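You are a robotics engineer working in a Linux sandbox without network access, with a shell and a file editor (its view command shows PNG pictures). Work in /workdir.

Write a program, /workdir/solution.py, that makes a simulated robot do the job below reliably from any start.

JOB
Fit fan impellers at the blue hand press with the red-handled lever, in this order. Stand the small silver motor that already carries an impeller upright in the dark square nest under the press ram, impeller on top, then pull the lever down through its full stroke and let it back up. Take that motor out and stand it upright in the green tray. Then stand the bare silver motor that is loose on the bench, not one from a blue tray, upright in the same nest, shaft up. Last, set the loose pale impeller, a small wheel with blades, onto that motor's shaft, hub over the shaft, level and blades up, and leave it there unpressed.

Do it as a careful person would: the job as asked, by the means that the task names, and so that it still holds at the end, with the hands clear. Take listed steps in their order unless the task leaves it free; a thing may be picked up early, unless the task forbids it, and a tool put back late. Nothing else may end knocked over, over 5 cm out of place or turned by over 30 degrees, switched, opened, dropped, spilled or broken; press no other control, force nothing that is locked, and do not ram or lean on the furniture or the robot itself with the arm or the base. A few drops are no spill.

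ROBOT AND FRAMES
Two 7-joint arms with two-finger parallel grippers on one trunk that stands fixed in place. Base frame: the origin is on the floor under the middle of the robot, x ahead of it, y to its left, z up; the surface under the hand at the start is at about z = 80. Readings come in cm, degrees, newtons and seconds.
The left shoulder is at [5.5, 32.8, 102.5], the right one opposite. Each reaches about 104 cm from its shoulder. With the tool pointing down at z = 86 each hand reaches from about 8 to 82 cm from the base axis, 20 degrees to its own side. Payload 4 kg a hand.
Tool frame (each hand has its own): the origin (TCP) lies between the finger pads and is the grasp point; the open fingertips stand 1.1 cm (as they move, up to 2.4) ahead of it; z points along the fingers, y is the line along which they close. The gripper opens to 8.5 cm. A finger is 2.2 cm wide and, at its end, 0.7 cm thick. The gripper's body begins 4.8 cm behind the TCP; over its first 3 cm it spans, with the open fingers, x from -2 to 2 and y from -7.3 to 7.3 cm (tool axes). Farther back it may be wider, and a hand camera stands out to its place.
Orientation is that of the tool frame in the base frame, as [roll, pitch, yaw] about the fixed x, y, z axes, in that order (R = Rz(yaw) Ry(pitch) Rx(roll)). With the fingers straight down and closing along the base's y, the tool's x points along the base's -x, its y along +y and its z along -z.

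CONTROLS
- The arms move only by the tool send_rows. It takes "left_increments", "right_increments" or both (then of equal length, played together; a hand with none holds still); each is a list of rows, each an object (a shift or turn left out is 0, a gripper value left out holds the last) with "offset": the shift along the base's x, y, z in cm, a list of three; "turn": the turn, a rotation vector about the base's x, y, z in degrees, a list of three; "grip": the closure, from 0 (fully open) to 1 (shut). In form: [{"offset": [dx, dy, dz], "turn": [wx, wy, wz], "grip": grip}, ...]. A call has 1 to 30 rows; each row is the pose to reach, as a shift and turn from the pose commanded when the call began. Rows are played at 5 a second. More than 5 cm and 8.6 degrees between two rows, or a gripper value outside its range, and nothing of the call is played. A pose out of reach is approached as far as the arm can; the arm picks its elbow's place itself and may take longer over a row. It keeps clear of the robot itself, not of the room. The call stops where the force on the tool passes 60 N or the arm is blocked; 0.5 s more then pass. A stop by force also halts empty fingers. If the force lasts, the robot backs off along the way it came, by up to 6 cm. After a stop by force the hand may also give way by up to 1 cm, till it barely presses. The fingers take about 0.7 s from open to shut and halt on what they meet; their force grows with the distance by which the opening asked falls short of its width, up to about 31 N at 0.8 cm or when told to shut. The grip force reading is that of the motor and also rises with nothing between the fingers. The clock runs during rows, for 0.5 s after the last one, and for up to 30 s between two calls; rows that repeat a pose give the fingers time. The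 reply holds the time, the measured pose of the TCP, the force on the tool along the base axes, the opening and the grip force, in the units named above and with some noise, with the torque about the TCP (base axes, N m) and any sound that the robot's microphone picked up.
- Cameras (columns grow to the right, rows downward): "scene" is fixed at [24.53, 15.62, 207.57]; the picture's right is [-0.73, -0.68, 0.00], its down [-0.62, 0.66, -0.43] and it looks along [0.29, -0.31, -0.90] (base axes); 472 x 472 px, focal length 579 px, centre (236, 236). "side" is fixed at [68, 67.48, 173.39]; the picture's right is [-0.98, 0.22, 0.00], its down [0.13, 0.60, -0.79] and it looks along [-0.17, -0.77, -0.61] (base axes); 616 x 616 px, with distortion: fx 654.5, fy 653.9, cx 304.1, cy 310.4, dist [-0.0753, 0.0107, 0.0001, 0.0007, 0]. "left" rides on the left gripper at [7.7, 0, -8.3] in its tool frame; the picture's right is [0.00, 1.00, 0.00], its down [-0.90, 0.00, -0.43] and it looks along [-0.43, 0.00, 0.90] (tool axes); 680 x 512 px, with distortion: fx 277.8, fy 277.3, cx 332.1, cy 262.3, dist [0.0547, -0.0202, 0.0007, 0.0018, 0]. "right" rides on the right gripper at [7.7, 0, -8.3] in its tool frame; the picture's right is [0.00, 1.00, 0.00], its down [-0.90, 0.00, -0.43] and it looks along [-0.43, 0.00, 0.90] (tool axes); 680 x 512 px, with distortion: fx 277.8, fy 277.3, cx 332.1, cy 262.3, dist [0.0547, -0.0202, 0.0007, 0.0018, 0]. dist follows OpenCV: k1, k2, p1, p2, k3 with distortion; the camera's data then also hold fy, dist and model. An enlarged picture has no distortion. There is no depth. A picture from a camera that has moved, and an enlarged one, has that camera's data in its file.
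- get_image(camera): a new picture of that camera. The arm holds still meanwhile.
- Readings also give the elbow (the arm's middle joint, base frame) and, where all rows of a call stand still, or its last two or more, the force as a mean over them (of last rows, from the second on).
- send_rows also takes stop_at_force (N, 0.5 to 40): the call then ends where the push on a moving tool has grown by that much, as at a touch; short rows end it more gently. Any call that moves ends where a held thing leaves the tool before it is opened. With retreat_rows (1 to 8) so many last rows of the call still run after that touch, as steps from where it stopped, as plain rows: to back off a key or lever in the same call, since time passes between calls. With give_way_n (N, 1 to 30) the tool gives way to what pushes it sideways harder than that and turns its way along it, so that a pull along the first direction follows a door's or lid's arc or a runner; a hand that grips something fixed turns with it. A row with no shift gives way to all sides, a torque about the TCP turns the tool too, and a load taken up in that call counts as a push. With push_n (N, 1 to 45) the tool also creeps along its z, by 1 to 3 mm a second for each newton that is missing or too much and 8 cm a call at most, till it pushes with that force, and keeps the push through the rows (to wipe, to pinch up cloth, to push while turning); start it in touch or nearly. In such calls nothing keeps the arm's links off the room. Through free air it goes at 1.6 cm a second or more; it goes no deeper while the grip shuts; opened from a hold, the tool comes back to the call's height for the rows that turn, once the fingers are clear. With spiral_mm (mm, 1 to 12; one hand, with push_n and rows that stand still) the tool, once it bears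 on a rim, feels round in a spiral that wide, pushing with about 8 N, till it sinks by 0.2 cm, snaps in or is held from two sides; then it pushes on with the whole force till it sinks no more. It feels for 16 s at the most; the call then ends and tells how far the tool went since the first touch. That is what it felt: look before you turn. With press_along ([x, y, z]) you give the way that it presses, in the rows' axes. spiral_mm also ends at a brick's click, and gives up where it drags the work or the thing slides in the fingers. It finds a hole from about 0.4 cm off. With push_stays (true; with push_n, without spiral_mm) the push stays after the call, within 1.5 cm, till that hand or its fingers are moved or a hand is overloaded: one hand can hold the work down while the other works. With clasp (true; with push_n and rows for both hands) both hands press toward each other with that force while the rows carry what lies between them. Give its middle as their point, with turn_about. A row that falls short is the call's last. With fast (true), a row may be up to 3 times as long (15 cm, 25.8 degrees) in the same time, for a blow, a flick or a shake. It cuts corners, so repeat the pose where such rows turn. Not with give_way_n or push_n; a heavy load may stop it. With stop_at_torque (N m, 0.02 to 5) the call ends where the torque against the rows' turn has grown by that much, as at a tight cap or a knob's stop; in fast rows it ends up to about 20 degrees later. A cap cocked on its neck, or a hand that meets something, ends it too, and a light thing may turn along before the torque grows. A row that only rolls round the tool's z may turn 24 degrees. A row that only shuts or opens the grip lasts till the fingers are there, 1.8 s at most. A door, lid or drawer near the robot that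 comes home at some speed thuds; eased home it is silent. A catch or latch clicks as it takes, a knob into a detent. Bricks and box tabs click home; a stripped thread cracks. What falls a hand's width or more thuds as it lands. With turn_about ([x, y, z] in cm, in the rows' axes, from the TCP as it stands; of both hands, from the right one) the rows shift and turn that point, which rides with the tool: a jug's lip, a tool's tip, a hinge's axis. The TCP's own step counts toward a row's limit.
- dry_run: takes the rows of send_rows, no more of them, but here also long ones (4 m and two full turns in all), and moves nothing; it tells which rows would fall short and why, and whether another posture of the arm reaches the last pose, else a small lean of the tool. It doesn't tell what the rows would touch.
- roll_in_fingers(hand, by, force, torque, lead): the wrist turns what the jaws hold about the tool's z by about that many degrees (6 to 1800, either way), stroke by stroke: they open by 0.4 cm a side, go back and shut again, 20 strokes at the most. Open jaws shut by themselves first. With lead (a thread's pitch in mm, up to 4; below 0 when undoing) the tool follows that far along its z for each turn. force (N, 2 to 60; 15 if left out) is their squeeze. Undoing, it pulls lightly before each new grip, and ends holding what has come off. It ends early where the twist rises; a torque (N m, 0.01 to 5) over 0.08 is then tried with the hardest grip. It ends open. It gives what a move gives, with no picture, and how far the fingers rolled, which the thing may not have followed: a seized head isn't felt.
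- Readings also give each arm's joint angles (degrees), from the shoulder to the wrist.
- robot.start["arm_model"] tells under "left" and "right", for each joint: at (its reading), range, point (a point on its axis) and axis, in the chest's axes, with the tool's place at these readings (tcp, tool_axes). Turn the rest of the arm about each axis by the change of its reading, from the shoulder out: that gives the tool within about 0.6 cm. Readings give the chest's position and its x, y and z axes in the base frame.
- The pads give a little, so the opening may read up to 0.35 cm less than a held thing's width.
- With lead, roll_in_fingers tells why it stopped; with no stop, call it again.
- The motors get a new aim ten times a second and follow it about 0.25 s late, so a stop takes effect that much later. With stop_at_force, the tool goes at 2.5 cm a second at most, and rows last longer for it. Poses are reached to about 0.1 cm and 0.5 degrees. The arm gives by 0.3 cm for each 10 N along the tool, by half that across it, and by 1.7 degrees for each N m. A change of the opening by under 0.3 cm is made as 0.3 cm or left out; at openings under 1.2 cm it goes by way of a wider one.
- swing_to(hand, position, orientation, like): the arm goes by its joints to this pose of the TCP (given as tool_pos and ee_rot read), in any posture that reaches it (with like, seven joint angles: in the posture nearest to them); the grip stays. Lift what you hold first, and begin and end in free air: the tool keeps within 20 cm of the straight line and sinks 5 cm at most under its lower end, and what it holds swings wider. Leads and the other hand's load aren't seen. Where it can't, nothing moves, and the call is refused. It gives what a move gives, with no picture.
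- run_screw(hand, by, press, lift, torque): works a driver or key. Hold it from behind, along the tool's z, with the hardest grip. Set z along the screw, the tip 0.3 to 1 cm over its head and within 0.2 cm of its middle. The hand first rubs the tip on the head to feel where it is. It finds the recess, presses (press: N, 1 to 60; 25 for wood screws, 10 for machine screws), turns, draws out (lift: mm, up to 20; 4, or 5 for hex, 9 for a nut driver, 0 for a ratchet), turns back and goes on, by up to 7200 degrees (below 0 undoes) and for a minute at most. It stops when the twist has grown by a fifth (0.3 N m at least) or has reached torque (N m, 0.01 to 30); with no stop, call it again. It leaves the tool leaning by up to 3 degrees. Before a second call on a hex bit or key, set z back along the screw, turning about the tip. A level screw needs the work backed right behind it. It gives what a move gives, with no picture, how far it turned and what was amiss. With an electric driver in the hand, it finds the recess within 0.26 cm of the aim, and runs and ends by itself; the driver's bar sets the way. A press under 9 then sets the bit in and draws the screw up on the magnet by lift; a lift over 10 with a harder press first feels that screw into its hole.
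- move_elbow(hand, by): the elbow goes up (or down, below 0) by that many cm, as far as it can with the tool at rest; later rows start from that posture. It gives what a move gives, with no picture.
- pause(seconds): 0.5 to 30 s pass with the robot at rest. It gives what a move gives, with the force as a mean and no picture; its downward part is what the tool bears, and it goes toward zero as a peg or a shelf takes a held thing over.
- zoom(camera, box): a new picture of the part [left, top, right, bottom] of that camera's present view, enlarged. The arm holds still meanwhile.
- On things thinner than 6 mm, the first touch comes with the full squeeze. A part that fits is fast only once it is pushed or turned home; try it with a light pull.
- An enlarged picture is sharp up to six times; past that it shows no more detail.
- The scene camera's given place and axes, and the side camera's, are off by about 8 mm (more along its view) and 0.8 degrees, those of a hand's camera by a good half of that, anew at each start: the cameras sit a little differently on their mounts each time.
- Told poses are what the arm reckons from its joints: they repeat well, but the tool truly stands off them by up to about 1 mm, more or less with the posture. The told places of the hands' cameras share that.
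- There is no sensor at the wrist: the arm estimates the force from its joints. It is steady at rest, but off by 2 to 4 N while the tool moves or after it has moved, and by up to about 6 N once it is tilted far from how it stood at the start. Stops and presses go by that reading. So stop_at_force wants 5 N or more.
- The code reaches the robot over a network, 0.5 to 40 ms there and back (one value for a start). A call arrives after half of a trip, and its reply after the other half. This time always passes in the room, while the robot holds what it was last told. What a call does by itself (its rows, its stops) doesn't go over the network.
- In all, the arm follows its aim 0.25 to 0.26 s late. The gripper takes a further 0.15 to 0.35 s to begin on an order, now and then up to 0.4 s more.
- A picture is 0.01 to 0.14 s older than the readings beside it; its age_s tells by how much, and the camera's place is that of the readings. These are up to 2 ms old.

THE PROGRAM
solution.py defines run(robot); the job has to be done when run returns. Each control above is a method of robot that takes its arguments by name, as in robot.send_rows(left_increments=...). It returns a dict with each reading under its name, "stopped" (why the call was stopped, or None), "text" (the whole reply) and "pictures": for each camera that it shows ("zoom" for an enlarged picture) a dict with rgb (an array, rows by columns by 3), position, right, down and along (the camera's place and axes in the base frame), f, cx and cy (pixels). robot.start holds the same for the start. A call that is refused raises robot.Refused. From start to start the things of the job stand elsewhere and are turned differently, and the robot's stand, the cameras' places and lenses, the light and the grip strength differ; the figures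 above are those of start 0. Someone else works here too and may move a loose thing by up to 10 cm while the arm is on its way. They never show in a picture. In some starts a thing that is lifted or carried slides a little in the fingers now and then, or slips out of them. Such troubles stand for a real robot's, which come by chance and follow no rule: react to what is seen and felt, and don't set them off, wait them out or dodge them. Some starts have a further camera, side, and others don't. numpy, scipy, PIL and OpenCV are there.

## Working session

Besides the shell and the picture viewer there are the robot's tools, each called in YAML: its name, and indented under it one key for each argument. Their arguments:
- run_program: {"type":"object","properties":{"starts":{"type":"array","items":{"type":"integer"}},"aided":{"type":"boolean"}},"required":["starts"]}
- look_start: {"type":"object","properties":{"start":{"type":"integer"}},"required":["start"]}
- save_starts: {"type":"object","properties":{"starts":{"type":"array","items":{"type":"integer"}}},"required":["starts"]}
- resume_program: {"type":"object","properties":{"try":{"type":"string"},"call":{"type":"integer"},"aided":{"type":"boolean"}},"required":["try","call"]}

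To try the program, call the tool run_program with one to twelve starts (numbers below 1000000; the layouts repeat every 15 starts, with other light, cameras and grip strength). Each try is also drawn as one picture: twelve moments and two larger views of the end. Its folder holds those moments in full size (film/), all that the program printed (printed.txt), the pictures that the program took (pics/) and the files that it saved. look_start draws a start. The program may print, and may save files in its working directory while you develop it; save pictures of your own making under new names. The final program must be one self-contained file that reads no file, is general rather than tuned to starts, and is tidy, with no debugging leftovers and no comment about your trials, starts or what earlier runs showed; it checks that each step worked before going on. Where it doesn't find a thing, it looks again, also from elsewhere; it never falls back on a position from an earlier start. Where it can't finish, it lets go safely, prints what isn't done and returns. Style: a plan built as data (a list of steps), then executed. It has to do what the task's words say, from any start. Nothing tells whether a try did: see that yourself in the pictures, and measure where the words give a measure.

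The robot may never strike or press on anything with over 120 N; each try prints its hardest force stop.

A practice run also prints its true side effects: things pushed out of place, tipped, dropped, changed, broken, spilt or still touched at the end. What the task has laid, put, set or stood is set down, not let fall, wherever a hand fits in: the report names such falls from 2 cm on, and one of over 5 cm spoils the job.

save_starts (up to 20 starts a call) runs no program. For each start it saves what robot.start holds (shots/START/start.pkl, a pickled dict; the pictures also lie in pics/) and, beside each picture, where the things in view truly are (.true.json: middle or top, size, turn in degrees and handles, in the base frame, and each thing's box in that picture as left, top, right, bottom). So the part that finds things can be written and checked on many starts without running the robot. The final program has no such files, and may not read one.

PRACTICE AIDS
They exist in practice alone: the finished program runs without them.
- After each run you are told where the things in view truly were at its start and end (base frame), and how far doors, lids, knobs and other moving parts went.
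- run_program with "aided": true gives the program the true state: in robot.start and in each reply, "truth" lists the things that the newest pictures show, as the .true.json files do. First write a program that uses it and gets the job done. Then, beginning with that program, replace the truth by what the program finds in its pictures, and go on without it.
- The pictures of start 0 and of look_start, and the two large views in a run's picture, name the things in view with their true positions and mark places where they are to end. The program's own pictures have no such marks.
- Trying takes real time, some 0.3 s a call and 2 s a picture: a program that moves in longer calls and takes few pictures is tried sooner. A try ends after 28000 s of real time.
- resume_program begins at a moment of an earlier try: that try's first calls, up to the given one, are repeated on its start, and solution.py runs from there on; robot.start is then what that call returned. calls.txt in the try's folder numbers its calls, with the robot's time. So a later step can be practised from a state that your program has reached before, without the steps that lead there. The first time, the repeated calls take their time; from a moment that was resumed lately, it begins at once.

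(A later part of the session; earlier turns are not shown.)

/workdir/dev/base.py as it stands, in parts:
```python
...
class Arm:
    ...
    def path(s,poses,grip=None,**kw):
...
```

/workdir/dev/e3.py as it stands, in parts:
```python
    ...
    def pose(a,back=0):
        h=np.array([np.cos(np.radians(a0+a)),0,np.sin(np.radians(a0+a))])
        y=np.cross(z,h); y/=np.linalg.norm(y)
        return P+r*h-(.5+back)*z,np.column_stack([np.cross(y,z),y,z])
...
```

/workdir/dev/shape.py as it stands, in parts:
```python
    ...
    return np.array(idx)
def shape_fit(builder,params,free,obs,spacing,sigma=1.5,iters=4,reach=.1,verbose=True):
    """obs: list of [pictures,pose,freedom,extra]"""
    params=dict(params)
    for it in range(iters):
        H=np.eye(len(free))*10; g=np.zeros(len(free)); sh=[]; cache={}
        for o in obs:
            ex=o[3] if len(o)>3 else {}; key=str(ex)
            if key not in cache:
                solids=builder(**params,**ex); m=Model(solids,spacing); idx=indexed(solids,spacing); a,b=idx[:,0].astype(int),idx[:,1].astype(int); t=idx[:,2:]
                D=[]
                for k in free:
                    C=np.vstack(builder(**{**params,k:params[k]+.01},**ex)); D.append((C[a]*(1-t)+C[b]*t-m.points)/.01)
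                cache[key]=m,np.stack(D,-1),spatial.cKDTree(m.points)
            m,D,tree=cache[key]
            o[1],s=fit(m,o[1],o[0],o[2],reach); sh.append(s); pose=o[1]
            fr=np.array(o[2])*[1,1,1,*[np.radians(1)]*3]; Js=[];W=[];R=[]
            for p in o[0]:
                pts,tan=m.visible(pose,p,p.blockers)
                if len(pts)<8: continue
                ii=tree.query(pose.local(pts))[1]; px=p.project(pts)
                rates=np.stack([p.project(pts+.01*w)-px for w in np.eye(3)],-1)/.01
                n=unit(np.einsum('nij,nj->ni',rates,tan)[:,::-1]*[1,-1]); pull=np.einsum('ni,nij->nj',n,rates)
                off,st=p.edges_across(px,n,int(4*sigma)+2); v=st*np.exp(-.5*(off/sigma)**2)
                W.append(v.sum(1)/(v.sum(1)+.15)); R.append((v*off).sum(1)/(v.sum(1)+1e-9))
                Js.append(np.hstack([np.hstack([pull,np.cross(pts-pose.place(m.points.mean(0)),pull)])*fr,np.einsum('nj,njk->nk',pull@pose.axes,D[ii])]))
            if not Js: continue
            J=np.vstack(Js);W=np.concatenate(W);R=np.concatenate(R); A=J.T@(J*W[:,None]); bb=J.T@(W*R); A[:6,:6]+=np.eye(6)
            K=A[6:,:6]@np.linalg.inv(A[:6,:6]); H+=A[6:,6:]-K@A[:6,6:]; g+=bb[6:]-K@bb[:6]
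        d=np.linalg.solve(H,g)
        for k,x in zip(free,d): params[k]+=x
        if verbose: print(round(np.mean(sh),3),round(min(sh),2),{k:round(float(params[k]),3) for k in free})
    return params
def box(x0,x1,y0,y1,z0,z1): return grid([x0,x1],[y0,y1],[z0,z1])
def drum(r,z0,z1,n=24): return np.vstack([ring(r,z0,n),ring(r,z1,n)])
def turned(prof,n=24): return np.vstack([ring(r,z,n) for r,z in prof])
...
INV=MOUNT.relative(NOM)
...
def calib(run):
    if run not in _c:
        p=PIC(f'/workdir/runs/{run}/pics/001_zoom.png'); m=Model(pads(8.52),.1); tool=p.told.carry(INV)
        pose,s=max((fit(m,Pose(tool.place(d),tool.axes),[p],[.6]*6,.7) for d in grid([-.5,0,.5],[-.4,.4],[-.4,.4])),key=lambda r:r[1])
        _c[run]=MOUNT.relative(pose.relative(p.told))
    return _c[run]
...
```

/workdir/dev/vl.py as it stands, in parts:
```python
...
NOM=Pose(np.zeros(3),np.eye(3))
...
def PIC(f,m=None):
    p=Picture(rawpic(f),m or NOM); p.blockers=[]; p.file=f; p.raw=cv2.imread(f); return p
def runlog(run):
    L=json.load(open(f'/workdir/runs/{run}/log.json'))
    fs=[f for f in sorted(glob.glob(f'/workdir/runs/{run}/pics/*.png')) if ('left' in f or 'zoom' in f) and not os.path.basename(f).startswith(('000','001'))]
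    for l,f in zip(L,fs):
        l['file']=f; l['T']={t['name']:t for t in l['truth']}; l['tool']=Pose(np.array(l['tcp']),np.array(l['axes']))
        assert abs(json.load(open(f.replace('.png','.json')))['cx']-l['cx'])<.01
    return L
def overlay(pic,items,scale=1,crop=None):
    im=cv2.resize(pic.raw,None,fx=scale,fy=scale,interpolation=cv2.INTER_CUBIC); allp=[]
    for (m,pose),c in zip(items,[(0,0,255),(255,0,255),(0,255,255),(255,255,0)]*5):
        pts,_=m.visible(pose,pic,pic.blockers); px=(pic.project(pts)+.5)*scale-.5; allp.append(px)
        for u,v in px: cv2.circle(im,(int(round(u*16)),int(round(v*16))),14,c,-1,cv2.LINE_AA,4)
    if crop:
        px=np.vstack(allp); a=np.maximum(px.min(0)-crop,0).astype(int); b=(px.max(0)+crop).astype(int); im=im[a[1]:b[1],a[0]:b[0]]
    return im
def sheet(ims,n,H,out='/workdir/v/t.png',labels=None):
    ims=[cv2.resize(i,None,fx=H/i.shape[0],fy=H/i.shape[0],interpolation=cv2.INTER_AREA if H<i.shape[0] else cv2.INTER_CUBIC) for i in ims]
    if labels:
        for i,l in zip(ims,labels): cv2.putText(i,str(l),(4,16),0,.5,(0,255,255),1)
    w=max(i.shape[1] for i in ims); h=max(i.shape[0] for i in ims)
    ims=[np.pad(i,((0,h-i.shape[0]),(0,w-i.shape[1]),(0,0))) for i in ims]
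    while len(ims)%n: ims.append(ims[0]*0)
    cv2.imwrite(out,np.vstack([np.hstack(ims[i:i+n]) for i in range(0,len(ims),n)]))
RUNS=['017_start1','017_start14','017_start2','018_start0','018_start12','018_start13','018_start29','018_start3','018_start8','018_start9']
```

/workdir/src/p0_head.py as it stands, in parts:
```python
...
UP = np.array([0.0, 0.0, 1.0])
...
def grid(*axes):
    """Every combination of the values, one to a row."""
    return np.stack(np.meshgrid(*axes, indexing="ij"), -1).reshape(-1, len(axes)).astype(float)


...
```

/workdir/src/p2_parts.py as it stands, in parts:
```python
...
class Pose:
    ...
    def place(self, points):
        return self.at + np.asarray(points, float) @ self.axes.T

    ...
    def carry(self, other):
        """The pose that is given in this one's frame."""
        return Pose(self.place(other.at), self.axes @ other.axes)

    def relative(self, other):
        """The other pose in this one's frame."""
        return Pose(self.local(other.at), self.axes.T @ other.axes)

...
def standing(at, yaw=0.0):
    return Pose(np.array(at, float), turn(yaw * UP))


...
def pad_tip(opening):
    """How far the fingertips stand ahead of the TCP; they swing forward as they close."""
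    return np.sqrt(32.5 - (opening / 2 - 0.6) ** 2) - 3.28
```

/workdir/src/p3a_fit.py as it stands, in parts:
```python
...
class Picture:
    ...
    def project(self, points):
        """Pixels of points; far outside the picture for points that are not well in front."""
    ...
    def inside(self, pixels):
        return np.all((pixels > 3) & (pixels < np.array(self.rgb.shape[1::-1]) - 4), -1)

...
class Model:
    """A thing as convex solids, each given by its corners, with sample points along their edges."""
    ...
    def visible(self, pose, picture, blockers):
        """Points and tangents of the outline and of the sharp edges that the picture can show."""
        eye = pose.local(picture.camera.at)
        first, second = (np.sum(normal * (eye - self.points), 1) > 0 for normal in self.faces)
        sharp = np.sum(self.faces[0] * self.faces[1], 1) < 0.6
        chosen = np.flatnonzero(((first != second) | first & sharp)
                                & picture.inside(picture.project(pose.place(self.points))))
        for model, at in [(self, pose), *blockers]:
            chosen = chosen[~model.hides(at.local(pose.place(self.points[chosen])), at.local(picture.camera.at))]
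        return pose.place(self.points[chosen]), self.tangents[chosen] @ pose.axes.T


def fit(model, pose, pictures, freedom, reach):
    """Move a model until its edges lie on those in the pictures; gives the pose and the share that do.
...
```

View /workdir/v/t.png

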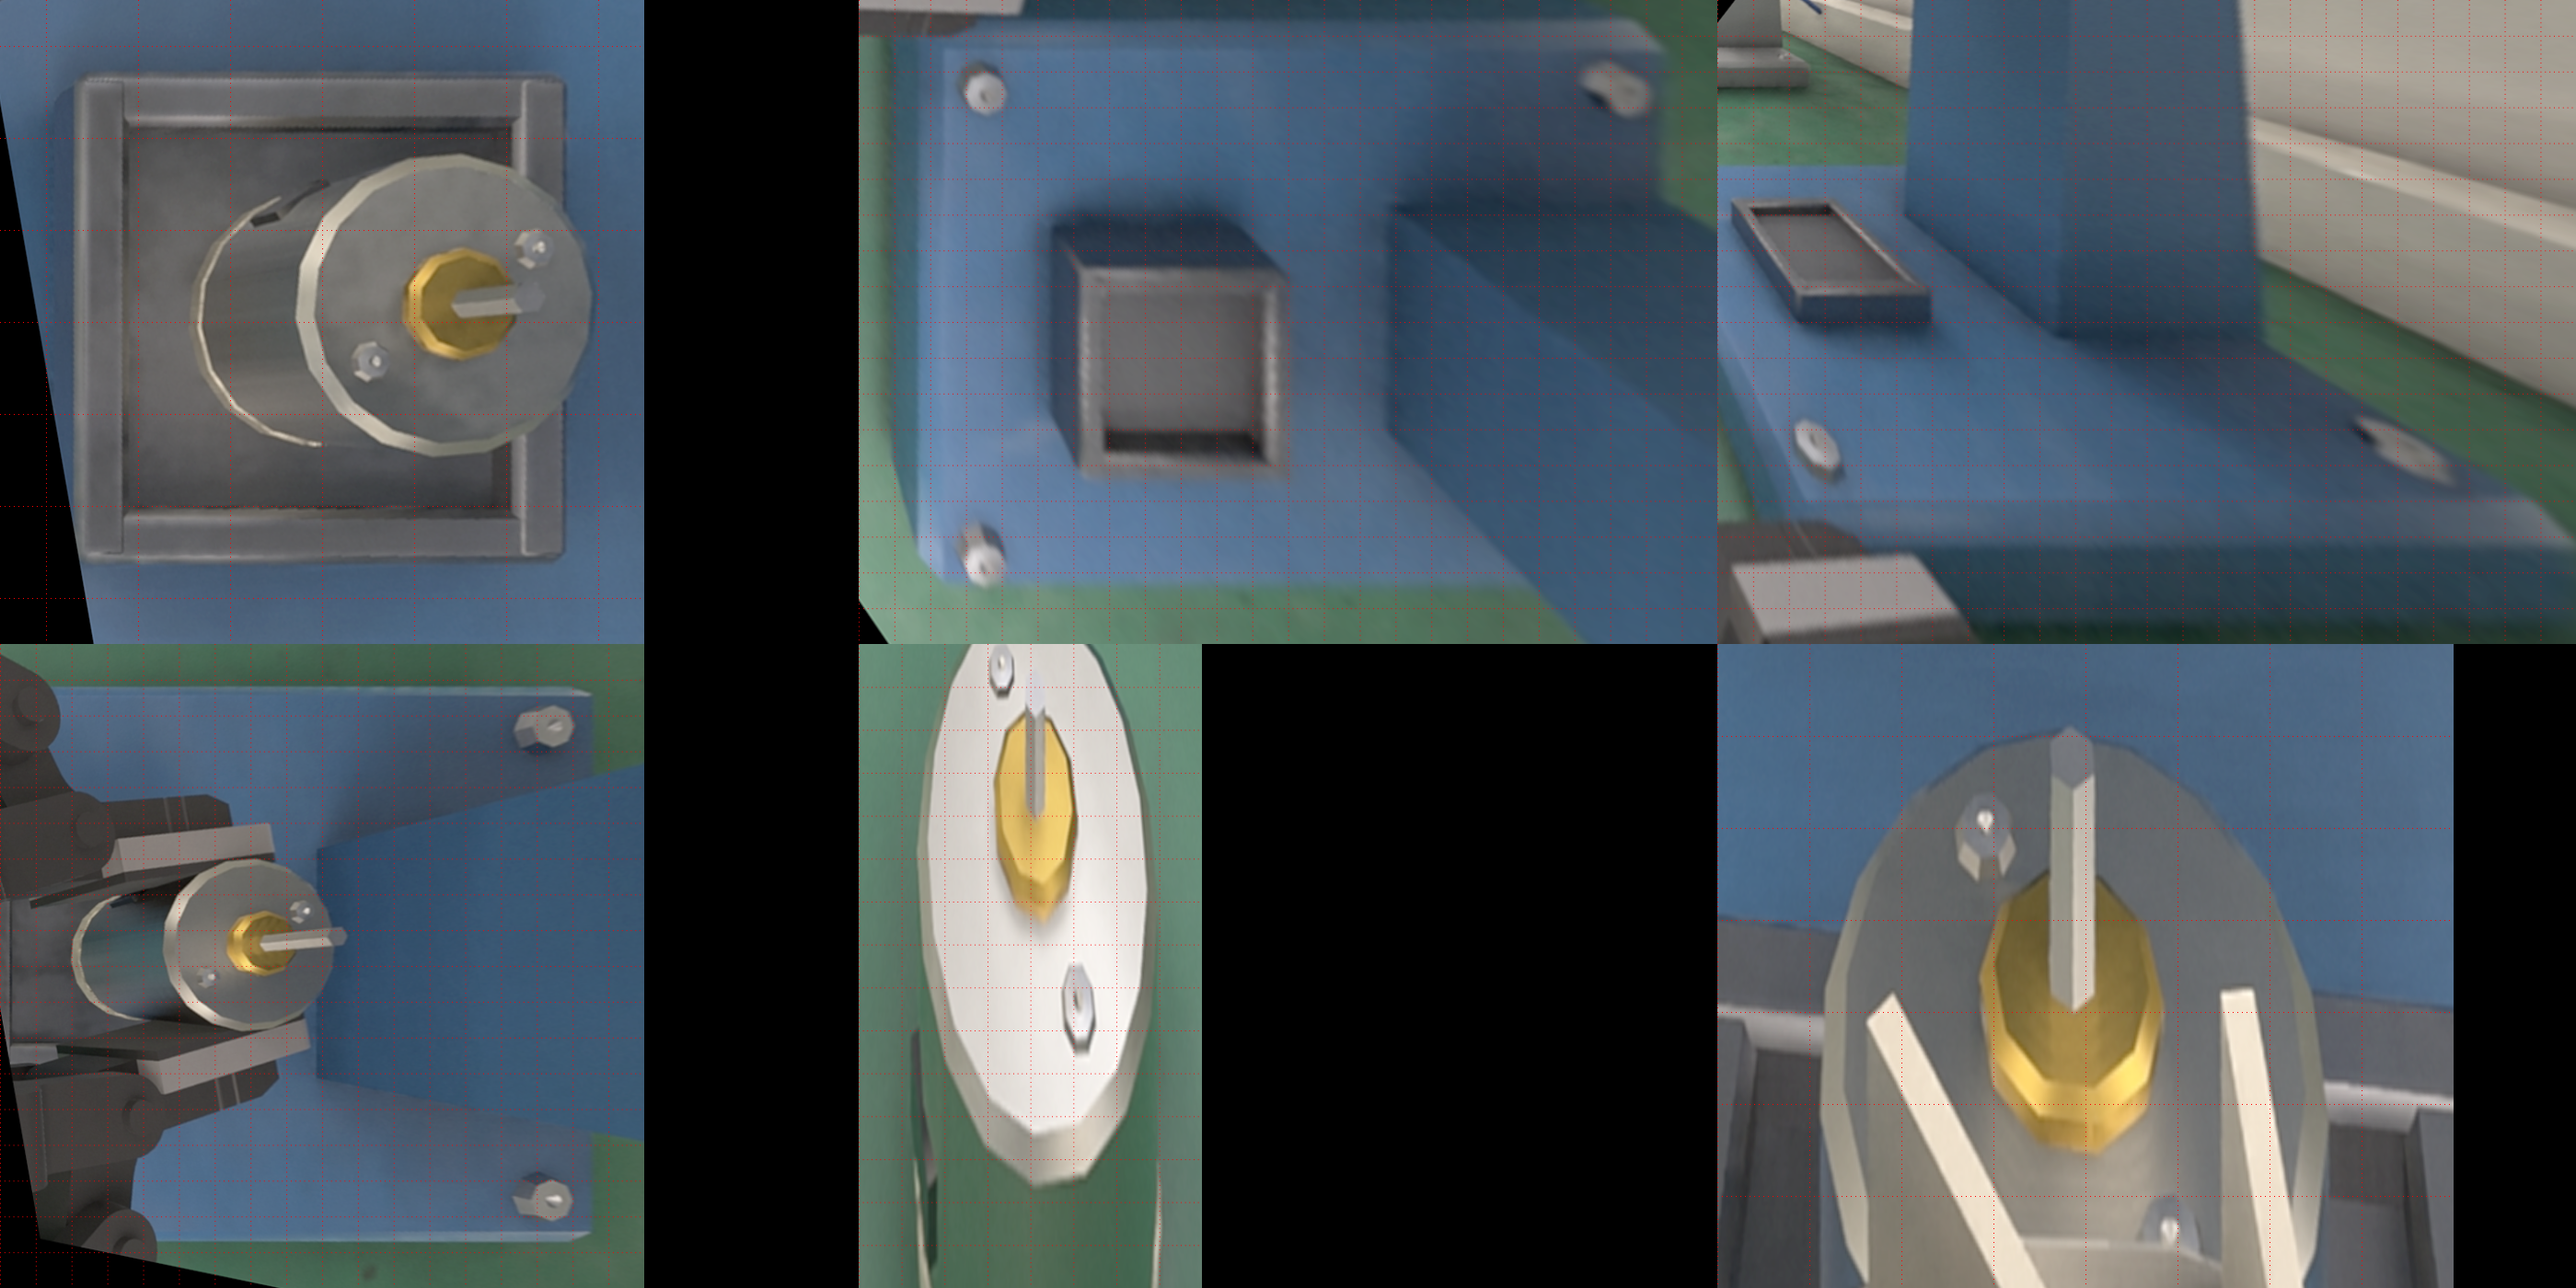

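```bash
cd /workdir; cat >> dev/shape.py <<'E'
def bevel(x0,x1,y0,y1,z0,z1,c): return np.vstack([box(x0+c,x1-c,y0+c,y1-c,z0,z1),box(x0,x1,y0,y1,z0+c,z1-c)])
def frame(ox,oy,ix,iy,z0,z1): return [box(-ox,ox,-oy,-iy,z0,z1),box(-ox,ox,iy,oy,z0,z1),box(-ox,-ix,-oy,oy,z0,z1),box(ix,ox,-oy,oy,z0,z1)]
def press(pf=-6.2,pb=15.,pw=8.,pt=-.8,c=.6,no=2.65,ni=2.1,nr=.55,cf=6.8,cb=13.,cw=3.2,b0=-4.6,b1=12.7,by=6.4,br=.6,bh=.4):
    return [bevel(pf,pb,-pw,pw,-3.8,pt,c),*frame(no,no,ni,ni,pt,nr),box(-no,no,-no,no,pt,0),box(cf,cb,-cw,cw,pt,16.5)]+[drum(br,pt,pt+bh,8)+[x,y,0] for x in (b0,b1) for y in (-by,by)]
def tray(ox=12.,oy=8.5,w=.6,h=3.,f=.4): return frame(ox,oy,ox-w,oy-w,0,h)+[box(-ox,ox,-oy,oy,0,f)]
def motor(R=1.39,c=.12,h=3.8,rb=.48,hb=4.1,cb=.09,rs=.12,hs=5.3,c0=.12):
    return [turned([(R-c0,0),(R,c0),(R,h-c),(R-c,h)],20),turned([(rb,h),(rb,hb-cb),(rb-cb,hb)],12),drum(rs,hb,hs,8)]
def hand(w):
    tip=pad_tip(w); out=[]
    for s in (-1,1):
        out+=[box(-1.1,1.1,s*w/2,s*(w/2+.65),tip-3.75,tip),
          np.vstack([grid([-.8,.8],[s*(w/2+.6),s*(w/2+1.4)],[tip-.7]),grid([-1.4,1.4],[s*(w/2+.25),s*(w/2+2.0)],[tip-3.9]),grid([-1.95,1.95],[s*.7,s*(5.2+.32*w)],[-6.0,-8])])]
    return out+[box(-3.8,3.8,-3.8,3.8,-12,-7.0)]
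def truthpose(l,name):
    t=l['T'].get(name)
    if t is None: return None
    if name=='arbor press nest': return standing(t['top'],t['yaw']+90)
    if name=='passed tray': return standing((t.get('centre') or t['top'])[:2]+[80],t['yaw'])
    if t.get('tilt',0)>0: return None
    return standing(np.array(t['centre'])-(2.65 if 'motor' in name else .775)*UP,t.get('yaw',0))
def LP(run,l):
    p=PIC(l['file'],calib(run)); p.blockers=[(Model(hand(l['opening']),5),p.camera.carry(calib(run).relative(NOM)).carry(INV))]; return p
E
cat > dev/w6.py <<'E'
import sys; sys.path.insert(0,'/workdir/dev')
from shape import *
op=[];ot=[];om=[]
for run in RUNS:
    L=runlog(run); N=[truthpose(l,'arbor press nest') for l in L if 'arbor press nest' in l['T']][0]
    for i,l in enumerate(L):
        if l['tag'] in('survey','wide') or l['tag']=='hover' and np.linalg.norm((l['tool'].at-N.at)[:2])<8:
            p=LP(run,l)
            if p.inside(p.project(N.at)): op.append([[p],N,[.02,.02,.02,0,0,0]])
            T=truthpose(l,'passed tray')
            if T and p.inside(p.project(T.at)) and np.linalg.norm(T.at-p.camera.at)<50: ot.append([[p],T,[.05,.05,.02,0,0,.4]])
        B=truthpose(l,'untested small motor')
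        if B and l['tag'] in('hover','held'):
            p=LP(run,l)
            if np.linalg.norm(p.project(B.place([0,0,4]))-[340,256])<60 and l['opening']!=0 and not(4.9<l['opening']<5.25) and not (l['opening']>6.5): om.append([[p],B,[.05,.05,.03,0,0,0]])
print(len(op),len(ot),len(om))
import inspect
D=lambda f:{k:v.default for k,v in inspect.signature(f).parameters.items()}
Pp=shape_fit(press,D(press),list(D(press)),op,.3,sigma=2,iters=5,reach=.05)
Pt=shape_fit(tray,D(tray),list(D(tray)),ot,.5,sigma=2,iters=4,reach=.05)
Pm=shape_fit(motor,D(motor),list(D(motor)),om,.1,sigma=2.5,iters=5,reach=.1)
ims=[overlay(o[0][0],[(Model(press(**Pp),.3),o[1])]+o[0][0].blockers,1.5) for o in op[:7:2]]+[overlay(o[0][0],[(Model(tray(**Pt),.5),o[1])],1.5) for o in ot[:3:2]]+[overlay(o[0][0],[(Model(motor(**Pm),.1),o[1])],2,60) for o in om[:9:3]]
sheet(ims,3,600)
E
time python dev/w6.py
```

```text
95 23 42
0.397 0.15 {'pf': -6.144, 'pb': 14.853, 'pw': 7.964, 'pt': -0.864, 'c': 0.439, 'no': 2.657, 'ni': 2.113, 'nr': 0.465, 'cf': 6.823, 'cb': 13.254, 'cw': 3.2, 'b0': -4.636, 'b1': 12.792, 'by': 6.453, 'br': 0.583, 'bh': 0.37}
0.432 0.17 {'pf': -6.116, 'pb': 14.771, 'pw': 7.94, 'pt': -0.924, 'c': 0.332, 'no': 2.662, 'ni': 2.124, 'nr': 0.387, 'cf': 6.841, 'cb': 13.523, 'cw': 3.2, 'b0': -4.653, 'b1': 12.863, 'by': 6.485, 'br': 0.576, 'bh': 0.36}
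0.45 0.17 {'pf': -6.112, 'pb': 14.738, 'pw': 7.93, 'pt': -0.985, 'c': 0.265, 'no': 2.666, 'ni': 2.133, 'nr': 0.315, 'cf': 6.858, 'cb': 13.74, 'cw': 3.201, 'b0': -4.664, 'b1': 12.916, 'by': 6.509, 'br': 0.569, 'bh': 0.354}
0.458 0.17 {'pf': -6.117, 'pb': 14.718, 'pw': 7.926, 'pt': -1.045, 'c': 0.215, 'no': 2.67, 'ni': 2.14, 'nr': 0.249, 'cf': 6.872, 'cb': 13.866, 'cw': 3.203, 'b0': -4.673, 'b1': 12.955, 'by': 6.526, 'br': 0.564, 'bh': 0.35}
0.462 0.16 {'pf': -6.128, 'pb': 14.711, 'pw': 7.924, 'pt': -1.098, 'c': 0.178, 'no': 2.673, 'ni': 2.147, 'nr': 0.191, 'cf': 6.882, 'cb': 13.935, 'cw': 3.206, 'b0': -4.678, 'b1': 12.982, 'by': 6.537, 'br': 0.561, 'bh': 0.35}
0.488 0.36 {'ox': 12.019, 'oy': 8.515, 'w': 0.569, 'h': 2.971, 'f': 0.286}
0.493 0.38 {'ox': 12.039, 'oy': 8.526, 'w': 0.545, 'h': 2.934, 'f': 0.161}
0.508 0.39 {'ox': 12.066, 'oy': 8.536, 'w': 0.531, 'h': 2.897, 'f': 0.089}
0.52 0.4 {'ox': 12.089, 'oy': 8.542, 'w': 0.521, 'h': 2.864, 'f': 0.056}
0.525 0.17 {'R': 1.38, 'c': 0.168, 'h': 3.866, 'rb': 0.474, 'hb': 4.12, 'cb': 0.06, 'rs': 0.122, 'hs': 5.33, 'c0': 0.153}
0.57 0.2 {'R': 1.37, 'c': 0.188, 'h': 3.914, 'rb': 0.47, 'hb': 4.15, 'cb': 0.05, 'rs': 0.124, 'hs': 5.35, 'c0': 0.178}
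0.587 0.49 {'R': 1.361, 'c': 0.192, 'h': 3.951, 'rb': 0.467, 'hb': 4.181, 'cb': 0.048, 'rs': 0.124, 'hs': 5.372, 'c0': 0.207}
0.582 0.49 {'R': 1.352, 'c': 0.189, 'h': 3.978, 'rb': 0.465, 'hb': 4.206, 'cb': 0.046, 'rs': 0.124, 'hs': 5.39, 'c0': 0.231}
0.587 0.47 {'R': 1.345, 'c': 0.186, 'h': 4.005, 'rb': 0.462, 'hb': 4.23, 'cb': 0.044, 'rs': 0.123, 'hs': 5.409, 'c0': 0.263}
real	0m24.081s
user	0m23.244s
sys	0m0.914s
```

View /workdir/v/t.png

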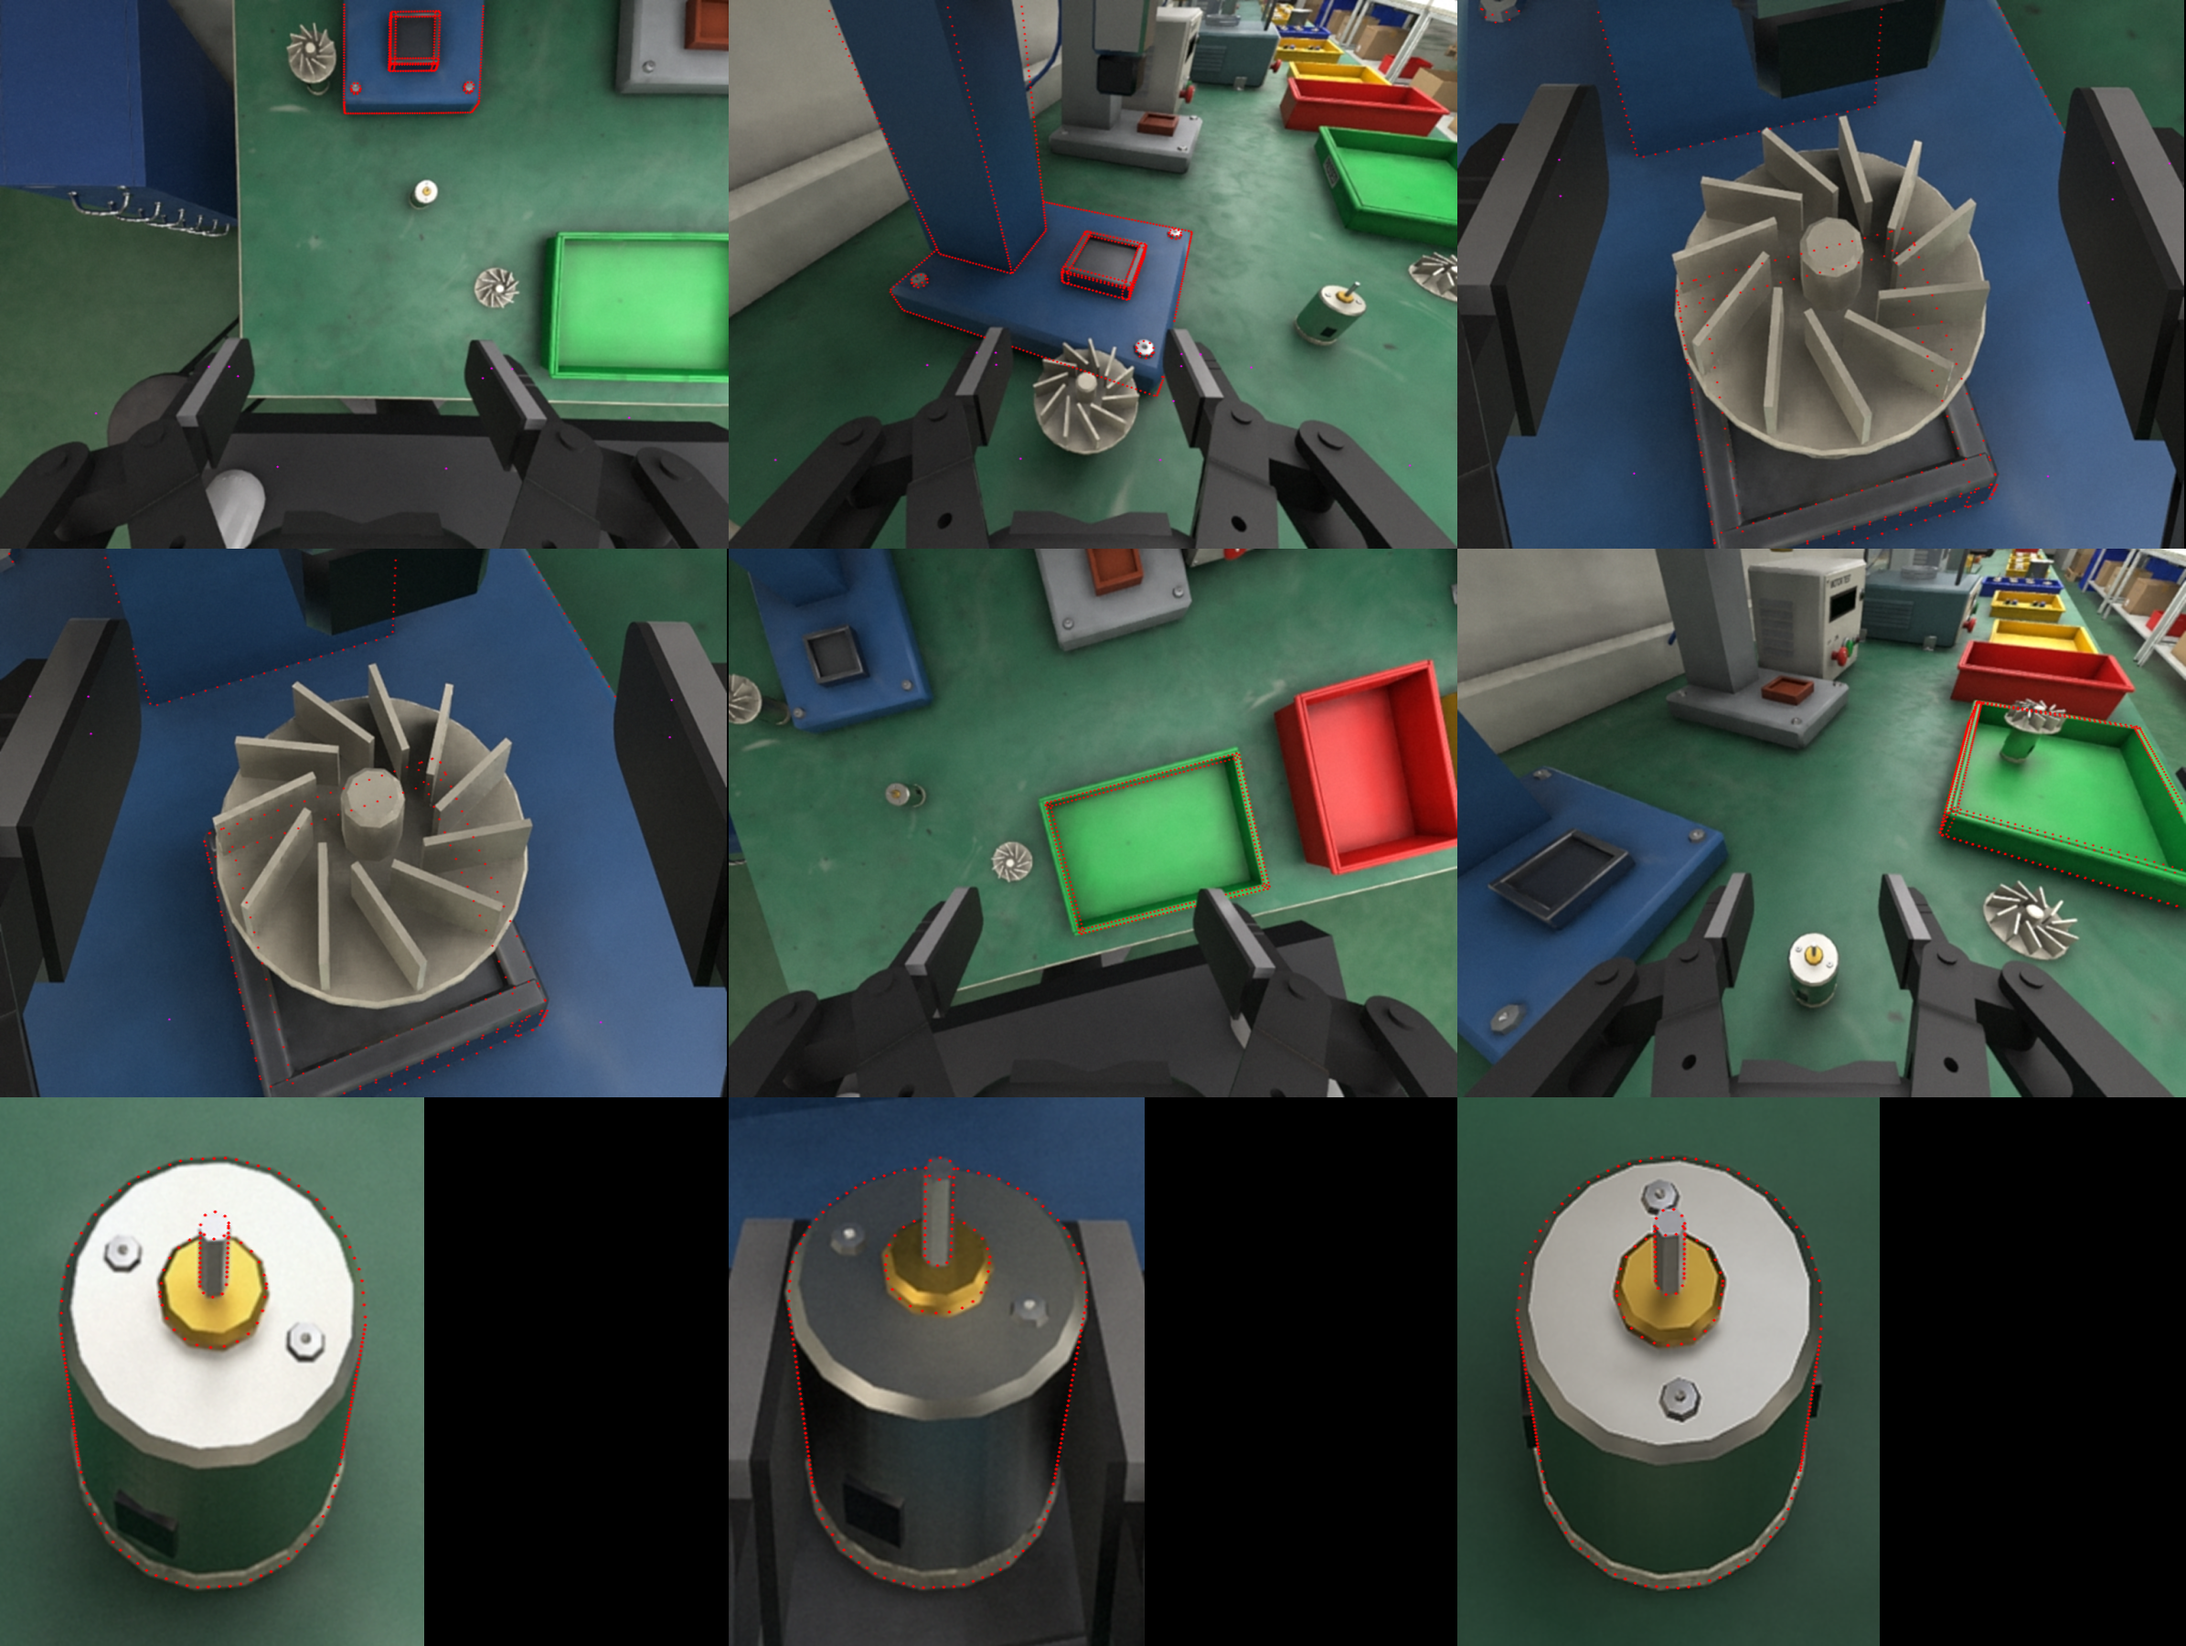

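```bash
cd /workdir; sed -i 's/sharp = np.sum(self.faces\[0\] \* self.faces\[1\], 1) < 0.6/sharp = np.sum(self.faces[0] * self.faces[1], 1) < 0.78/' src/p3a_fit.py
python - <<'E'
s=open('dev/shape.py').read()
s=s.replace("o[1],s=fit(m,o[1],o[0],o[2],reach); sh.append(s); pose=o[1]","pose,s=fit(m,o[1],o[0],o[2],reach); sh.append(s); last.append(pose)")
s=s.replace("sh=[]; cache={}","sh=[]; cache={}; last.clear()").replace("def shape_fit(","last=[]\ndef shape_fit(")
s=s.replace("bb=J.T@(W*R); A[:6,:6]+=np.eye(6)","bb=J.T@(W*R); k=min(1,60/max(W.sum(),1)); A*=k; bb*=k; A[:6,:6]+=np.eye(6); bb[:3]-=(pose.at-o[1].at)/np.maximum(fr[:3],1e-9)*(fr[:3]>0)")
s+='''
def tray(ox=12.,oy=8.5,w=.6,h=3.,f=.4,lip=.4,lh=.4): return frame(ox,oy,ox-w,oy-w,0,h-lh)+frame(ox+lip,oy+lip,ox-w,oy-w,h-lh,h)+[box(-ox,ox,-oy,oy,0,f)]
def motor(R=1.39,c=.12,h=3.8,rb=.48,hb=4.1,cb=.07,rs=.122,hs=5.3,c0=.12,Rf=1.41,hf=.3):
    return [turned([(R,hf),(R,h-c),(R-c,h)],20),turned([(Rf-c0,0),(Rf,c0),(Rf,hf-.05),(Rf-.05,hf)],20),turned([(rb,h),(rb,hb-cb),(rb-cb,hb)],12),drum(rs,hb,hs,10)]
'''
open('dev/shape.py','w').write(s)
s=open('dev/w6.py').read()
s=s.replace("[.02,.02,.02,0,0,0]","[.04,.04,.04,0,0,0]").replace("if l['tag'] in('survey','wide') or l['tag']=='hover' and np.linalg.norm((l['tool'].at-N.at)[:2])<8:","if l['tag'] in('survey','wide'):")
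s=s.replace("for o in op[:7:2]]","for o in [[a[0],b] for a,b in zip(op,lp)][:5:2]]").replace("Pt=shape","lp=list(last);Pt=shape").replace("Pm=shape","lt=list(last);Pm=shape")
s=s.replace("[overlay(o[0][0],[(Model(tray(**Pt),.5),o[1])],1.5) for o in ot[:3:2]]","[overlay(o[0][0],[(Model(tray(**Pt),.5),o[1])],2.5,20) for o in [[a[0],b] for a,b in zip(ot,lt)][:5:2]]").replace("for o in om[:9:3]","for o in [[a[0],b] for a,b in zip(om,last)][:9:3]")
open('dev/w6.py','w').write(s)
E
time python dev/w6.py
```

```text
65 23 42
0.423 0.15 {'pf': -6.136, 'pb': 14.901, 'pw': 8.017, 'pt': -0.839, 'c': 0.504, 'no': 2.65, 'ni': 2.122, 'nr': 0.475, 'cf': 6.849, 'cb': 13.351, 'cw': 3.213, 'b0': -4.622, 'b1': 12.839, 'by': 6.465, 'br': 0.574, 'bh': 0.324}
0.47 0.15 {'pf': -6.112, 'pb': 14.858, 'pw': 8.029, 'pt': -0.864, 'c': 0.457, 'no': 2.65, 'ni': 2.134, 'nr': 0.415, 'cf': 6.865, 'cb': 13.636, 'cw': 3.216, 'b0': -4.617, 'b1': 12.93, 'by': 6.5, 'br': 0.566, 'bh': 0.274}
0.472 0.14 {'pf': -6.105, 'pb': 14.843, 'pw': 8.039, 'pt': -0.881, 'c': 0.434, 'no': 2.649, 'ni': 2.142, 'nr': 0.377, 'cf': 6.873, 'cb': 13.852, 'cw': 3.216, 'b0': -4.605, 'b1': 12.995, 'by': 6.521, 'br': 0.563, 'bh': 0.24}
0.468 0.14 {'pf': -6.104, 'pb': 14.834, 'pw': 8.044, 'pt': -0.892, 'c': 0.422, 'no': 2.646, 'ni': 2.146, 'nr': 0.355, 'cf': 6.875, 'cb': 13.98, 'cw': 3.213, 'b0': -4.597, 'b1': 13.039, 'by': 6.533, 'br': 0.561, 'bh': 0.218}
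0.464 0.15 {'pf': -6.104, 'pb': 14.835, 'pw': 8.047, 'pt': -0.898, 'c': 0.416, 'no': 2.644, 'ni': 2.148, 'nr': 0.343, 'cf': 6.875, 'cb': 14.055, 'cw': 3.211, 'b0': -4.59, 'b1': 13.067, 'by': 6.539, 'br': 0.561, 'bh': 0.203}
0.418 0.3 {'ox': 12.042, 'oy': 8.525, 'w': 0.529, 'h': 2.929, 'f': 0.241, 'lip': 0.35, 'lh': 0.361}
0.501 0.34 {'ox': 12.07, 'oy': 8.538, 'w': 0.447, 'h': 2.842, 'f': 0.092, 'lip': 0.348, 'lh': 0.225}
0.655 0.49 {'ox': 12.059, 'oy': 8.533, 'w': 0.402, 'h': 2.799, 'f': -0.001, 'lip': 0.371, 'lh': 0.089}
0.714 0.54 {'ox': 12.072, 'oy': 8.546, 'w': 0.38, 'h': 2.744, 'f': -0.066, 'lip': 0.376, 'lh': 0.041}
0.518 0.28 {'R': 1.384, 'c': 0.116, 'h': 3.76, 'rb': 0.476, 'hb': 4.049, 'cb': 0.054, 'rs': 0.123, 'hs': 5.255, 'c0': 0.103, 'Rf': 1.403, 'hf': 0.266}
0.522 0.29 {'R': 1.386, 'c': 0.116, 'h': 3.722, 'rb': 0.476, 'hb': 4.009, 'cb': 0.047, 'rs': 0.124, 'hs': 5.218, 'c0': 0.062, 'Rf': 1.403, 'hf': 0.225}
0.518 0.31 {'R': 1.387, 'c': 0.115, 'h': 3.698, 'rb': 0.474, 'hb': 3.988, 'cb': 0.042, 'rs': 0.125, 'hs': 5.197, 'c0': 0.043, 'Rf': 1.403, 'hf': 0.209}
0.515 0.31 {'R': 1.387, 'c': 0.115, 'h': 3.69, 'rb': 0.471, 'hb': 3.986, 'cb': 0.037, 'rs': 0.125, 'hs': 5.193, 'c0': 0.047, 'Rf': 1.402, 'hf': 0.222}
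0.513 0.34 {'R': 1.388, 'c': 0.115, 'h': 3.684, 'rb': 0.467, 'hb': 3.986, 'cb': 0.031, 'rs': 0.126, 'hs': 5.189, 'c0': 0.057, 'Rf': 1.401, 'hf': 0.244}
real	0m22.401s
user	0m22.131s
sys	0m0.495s
```

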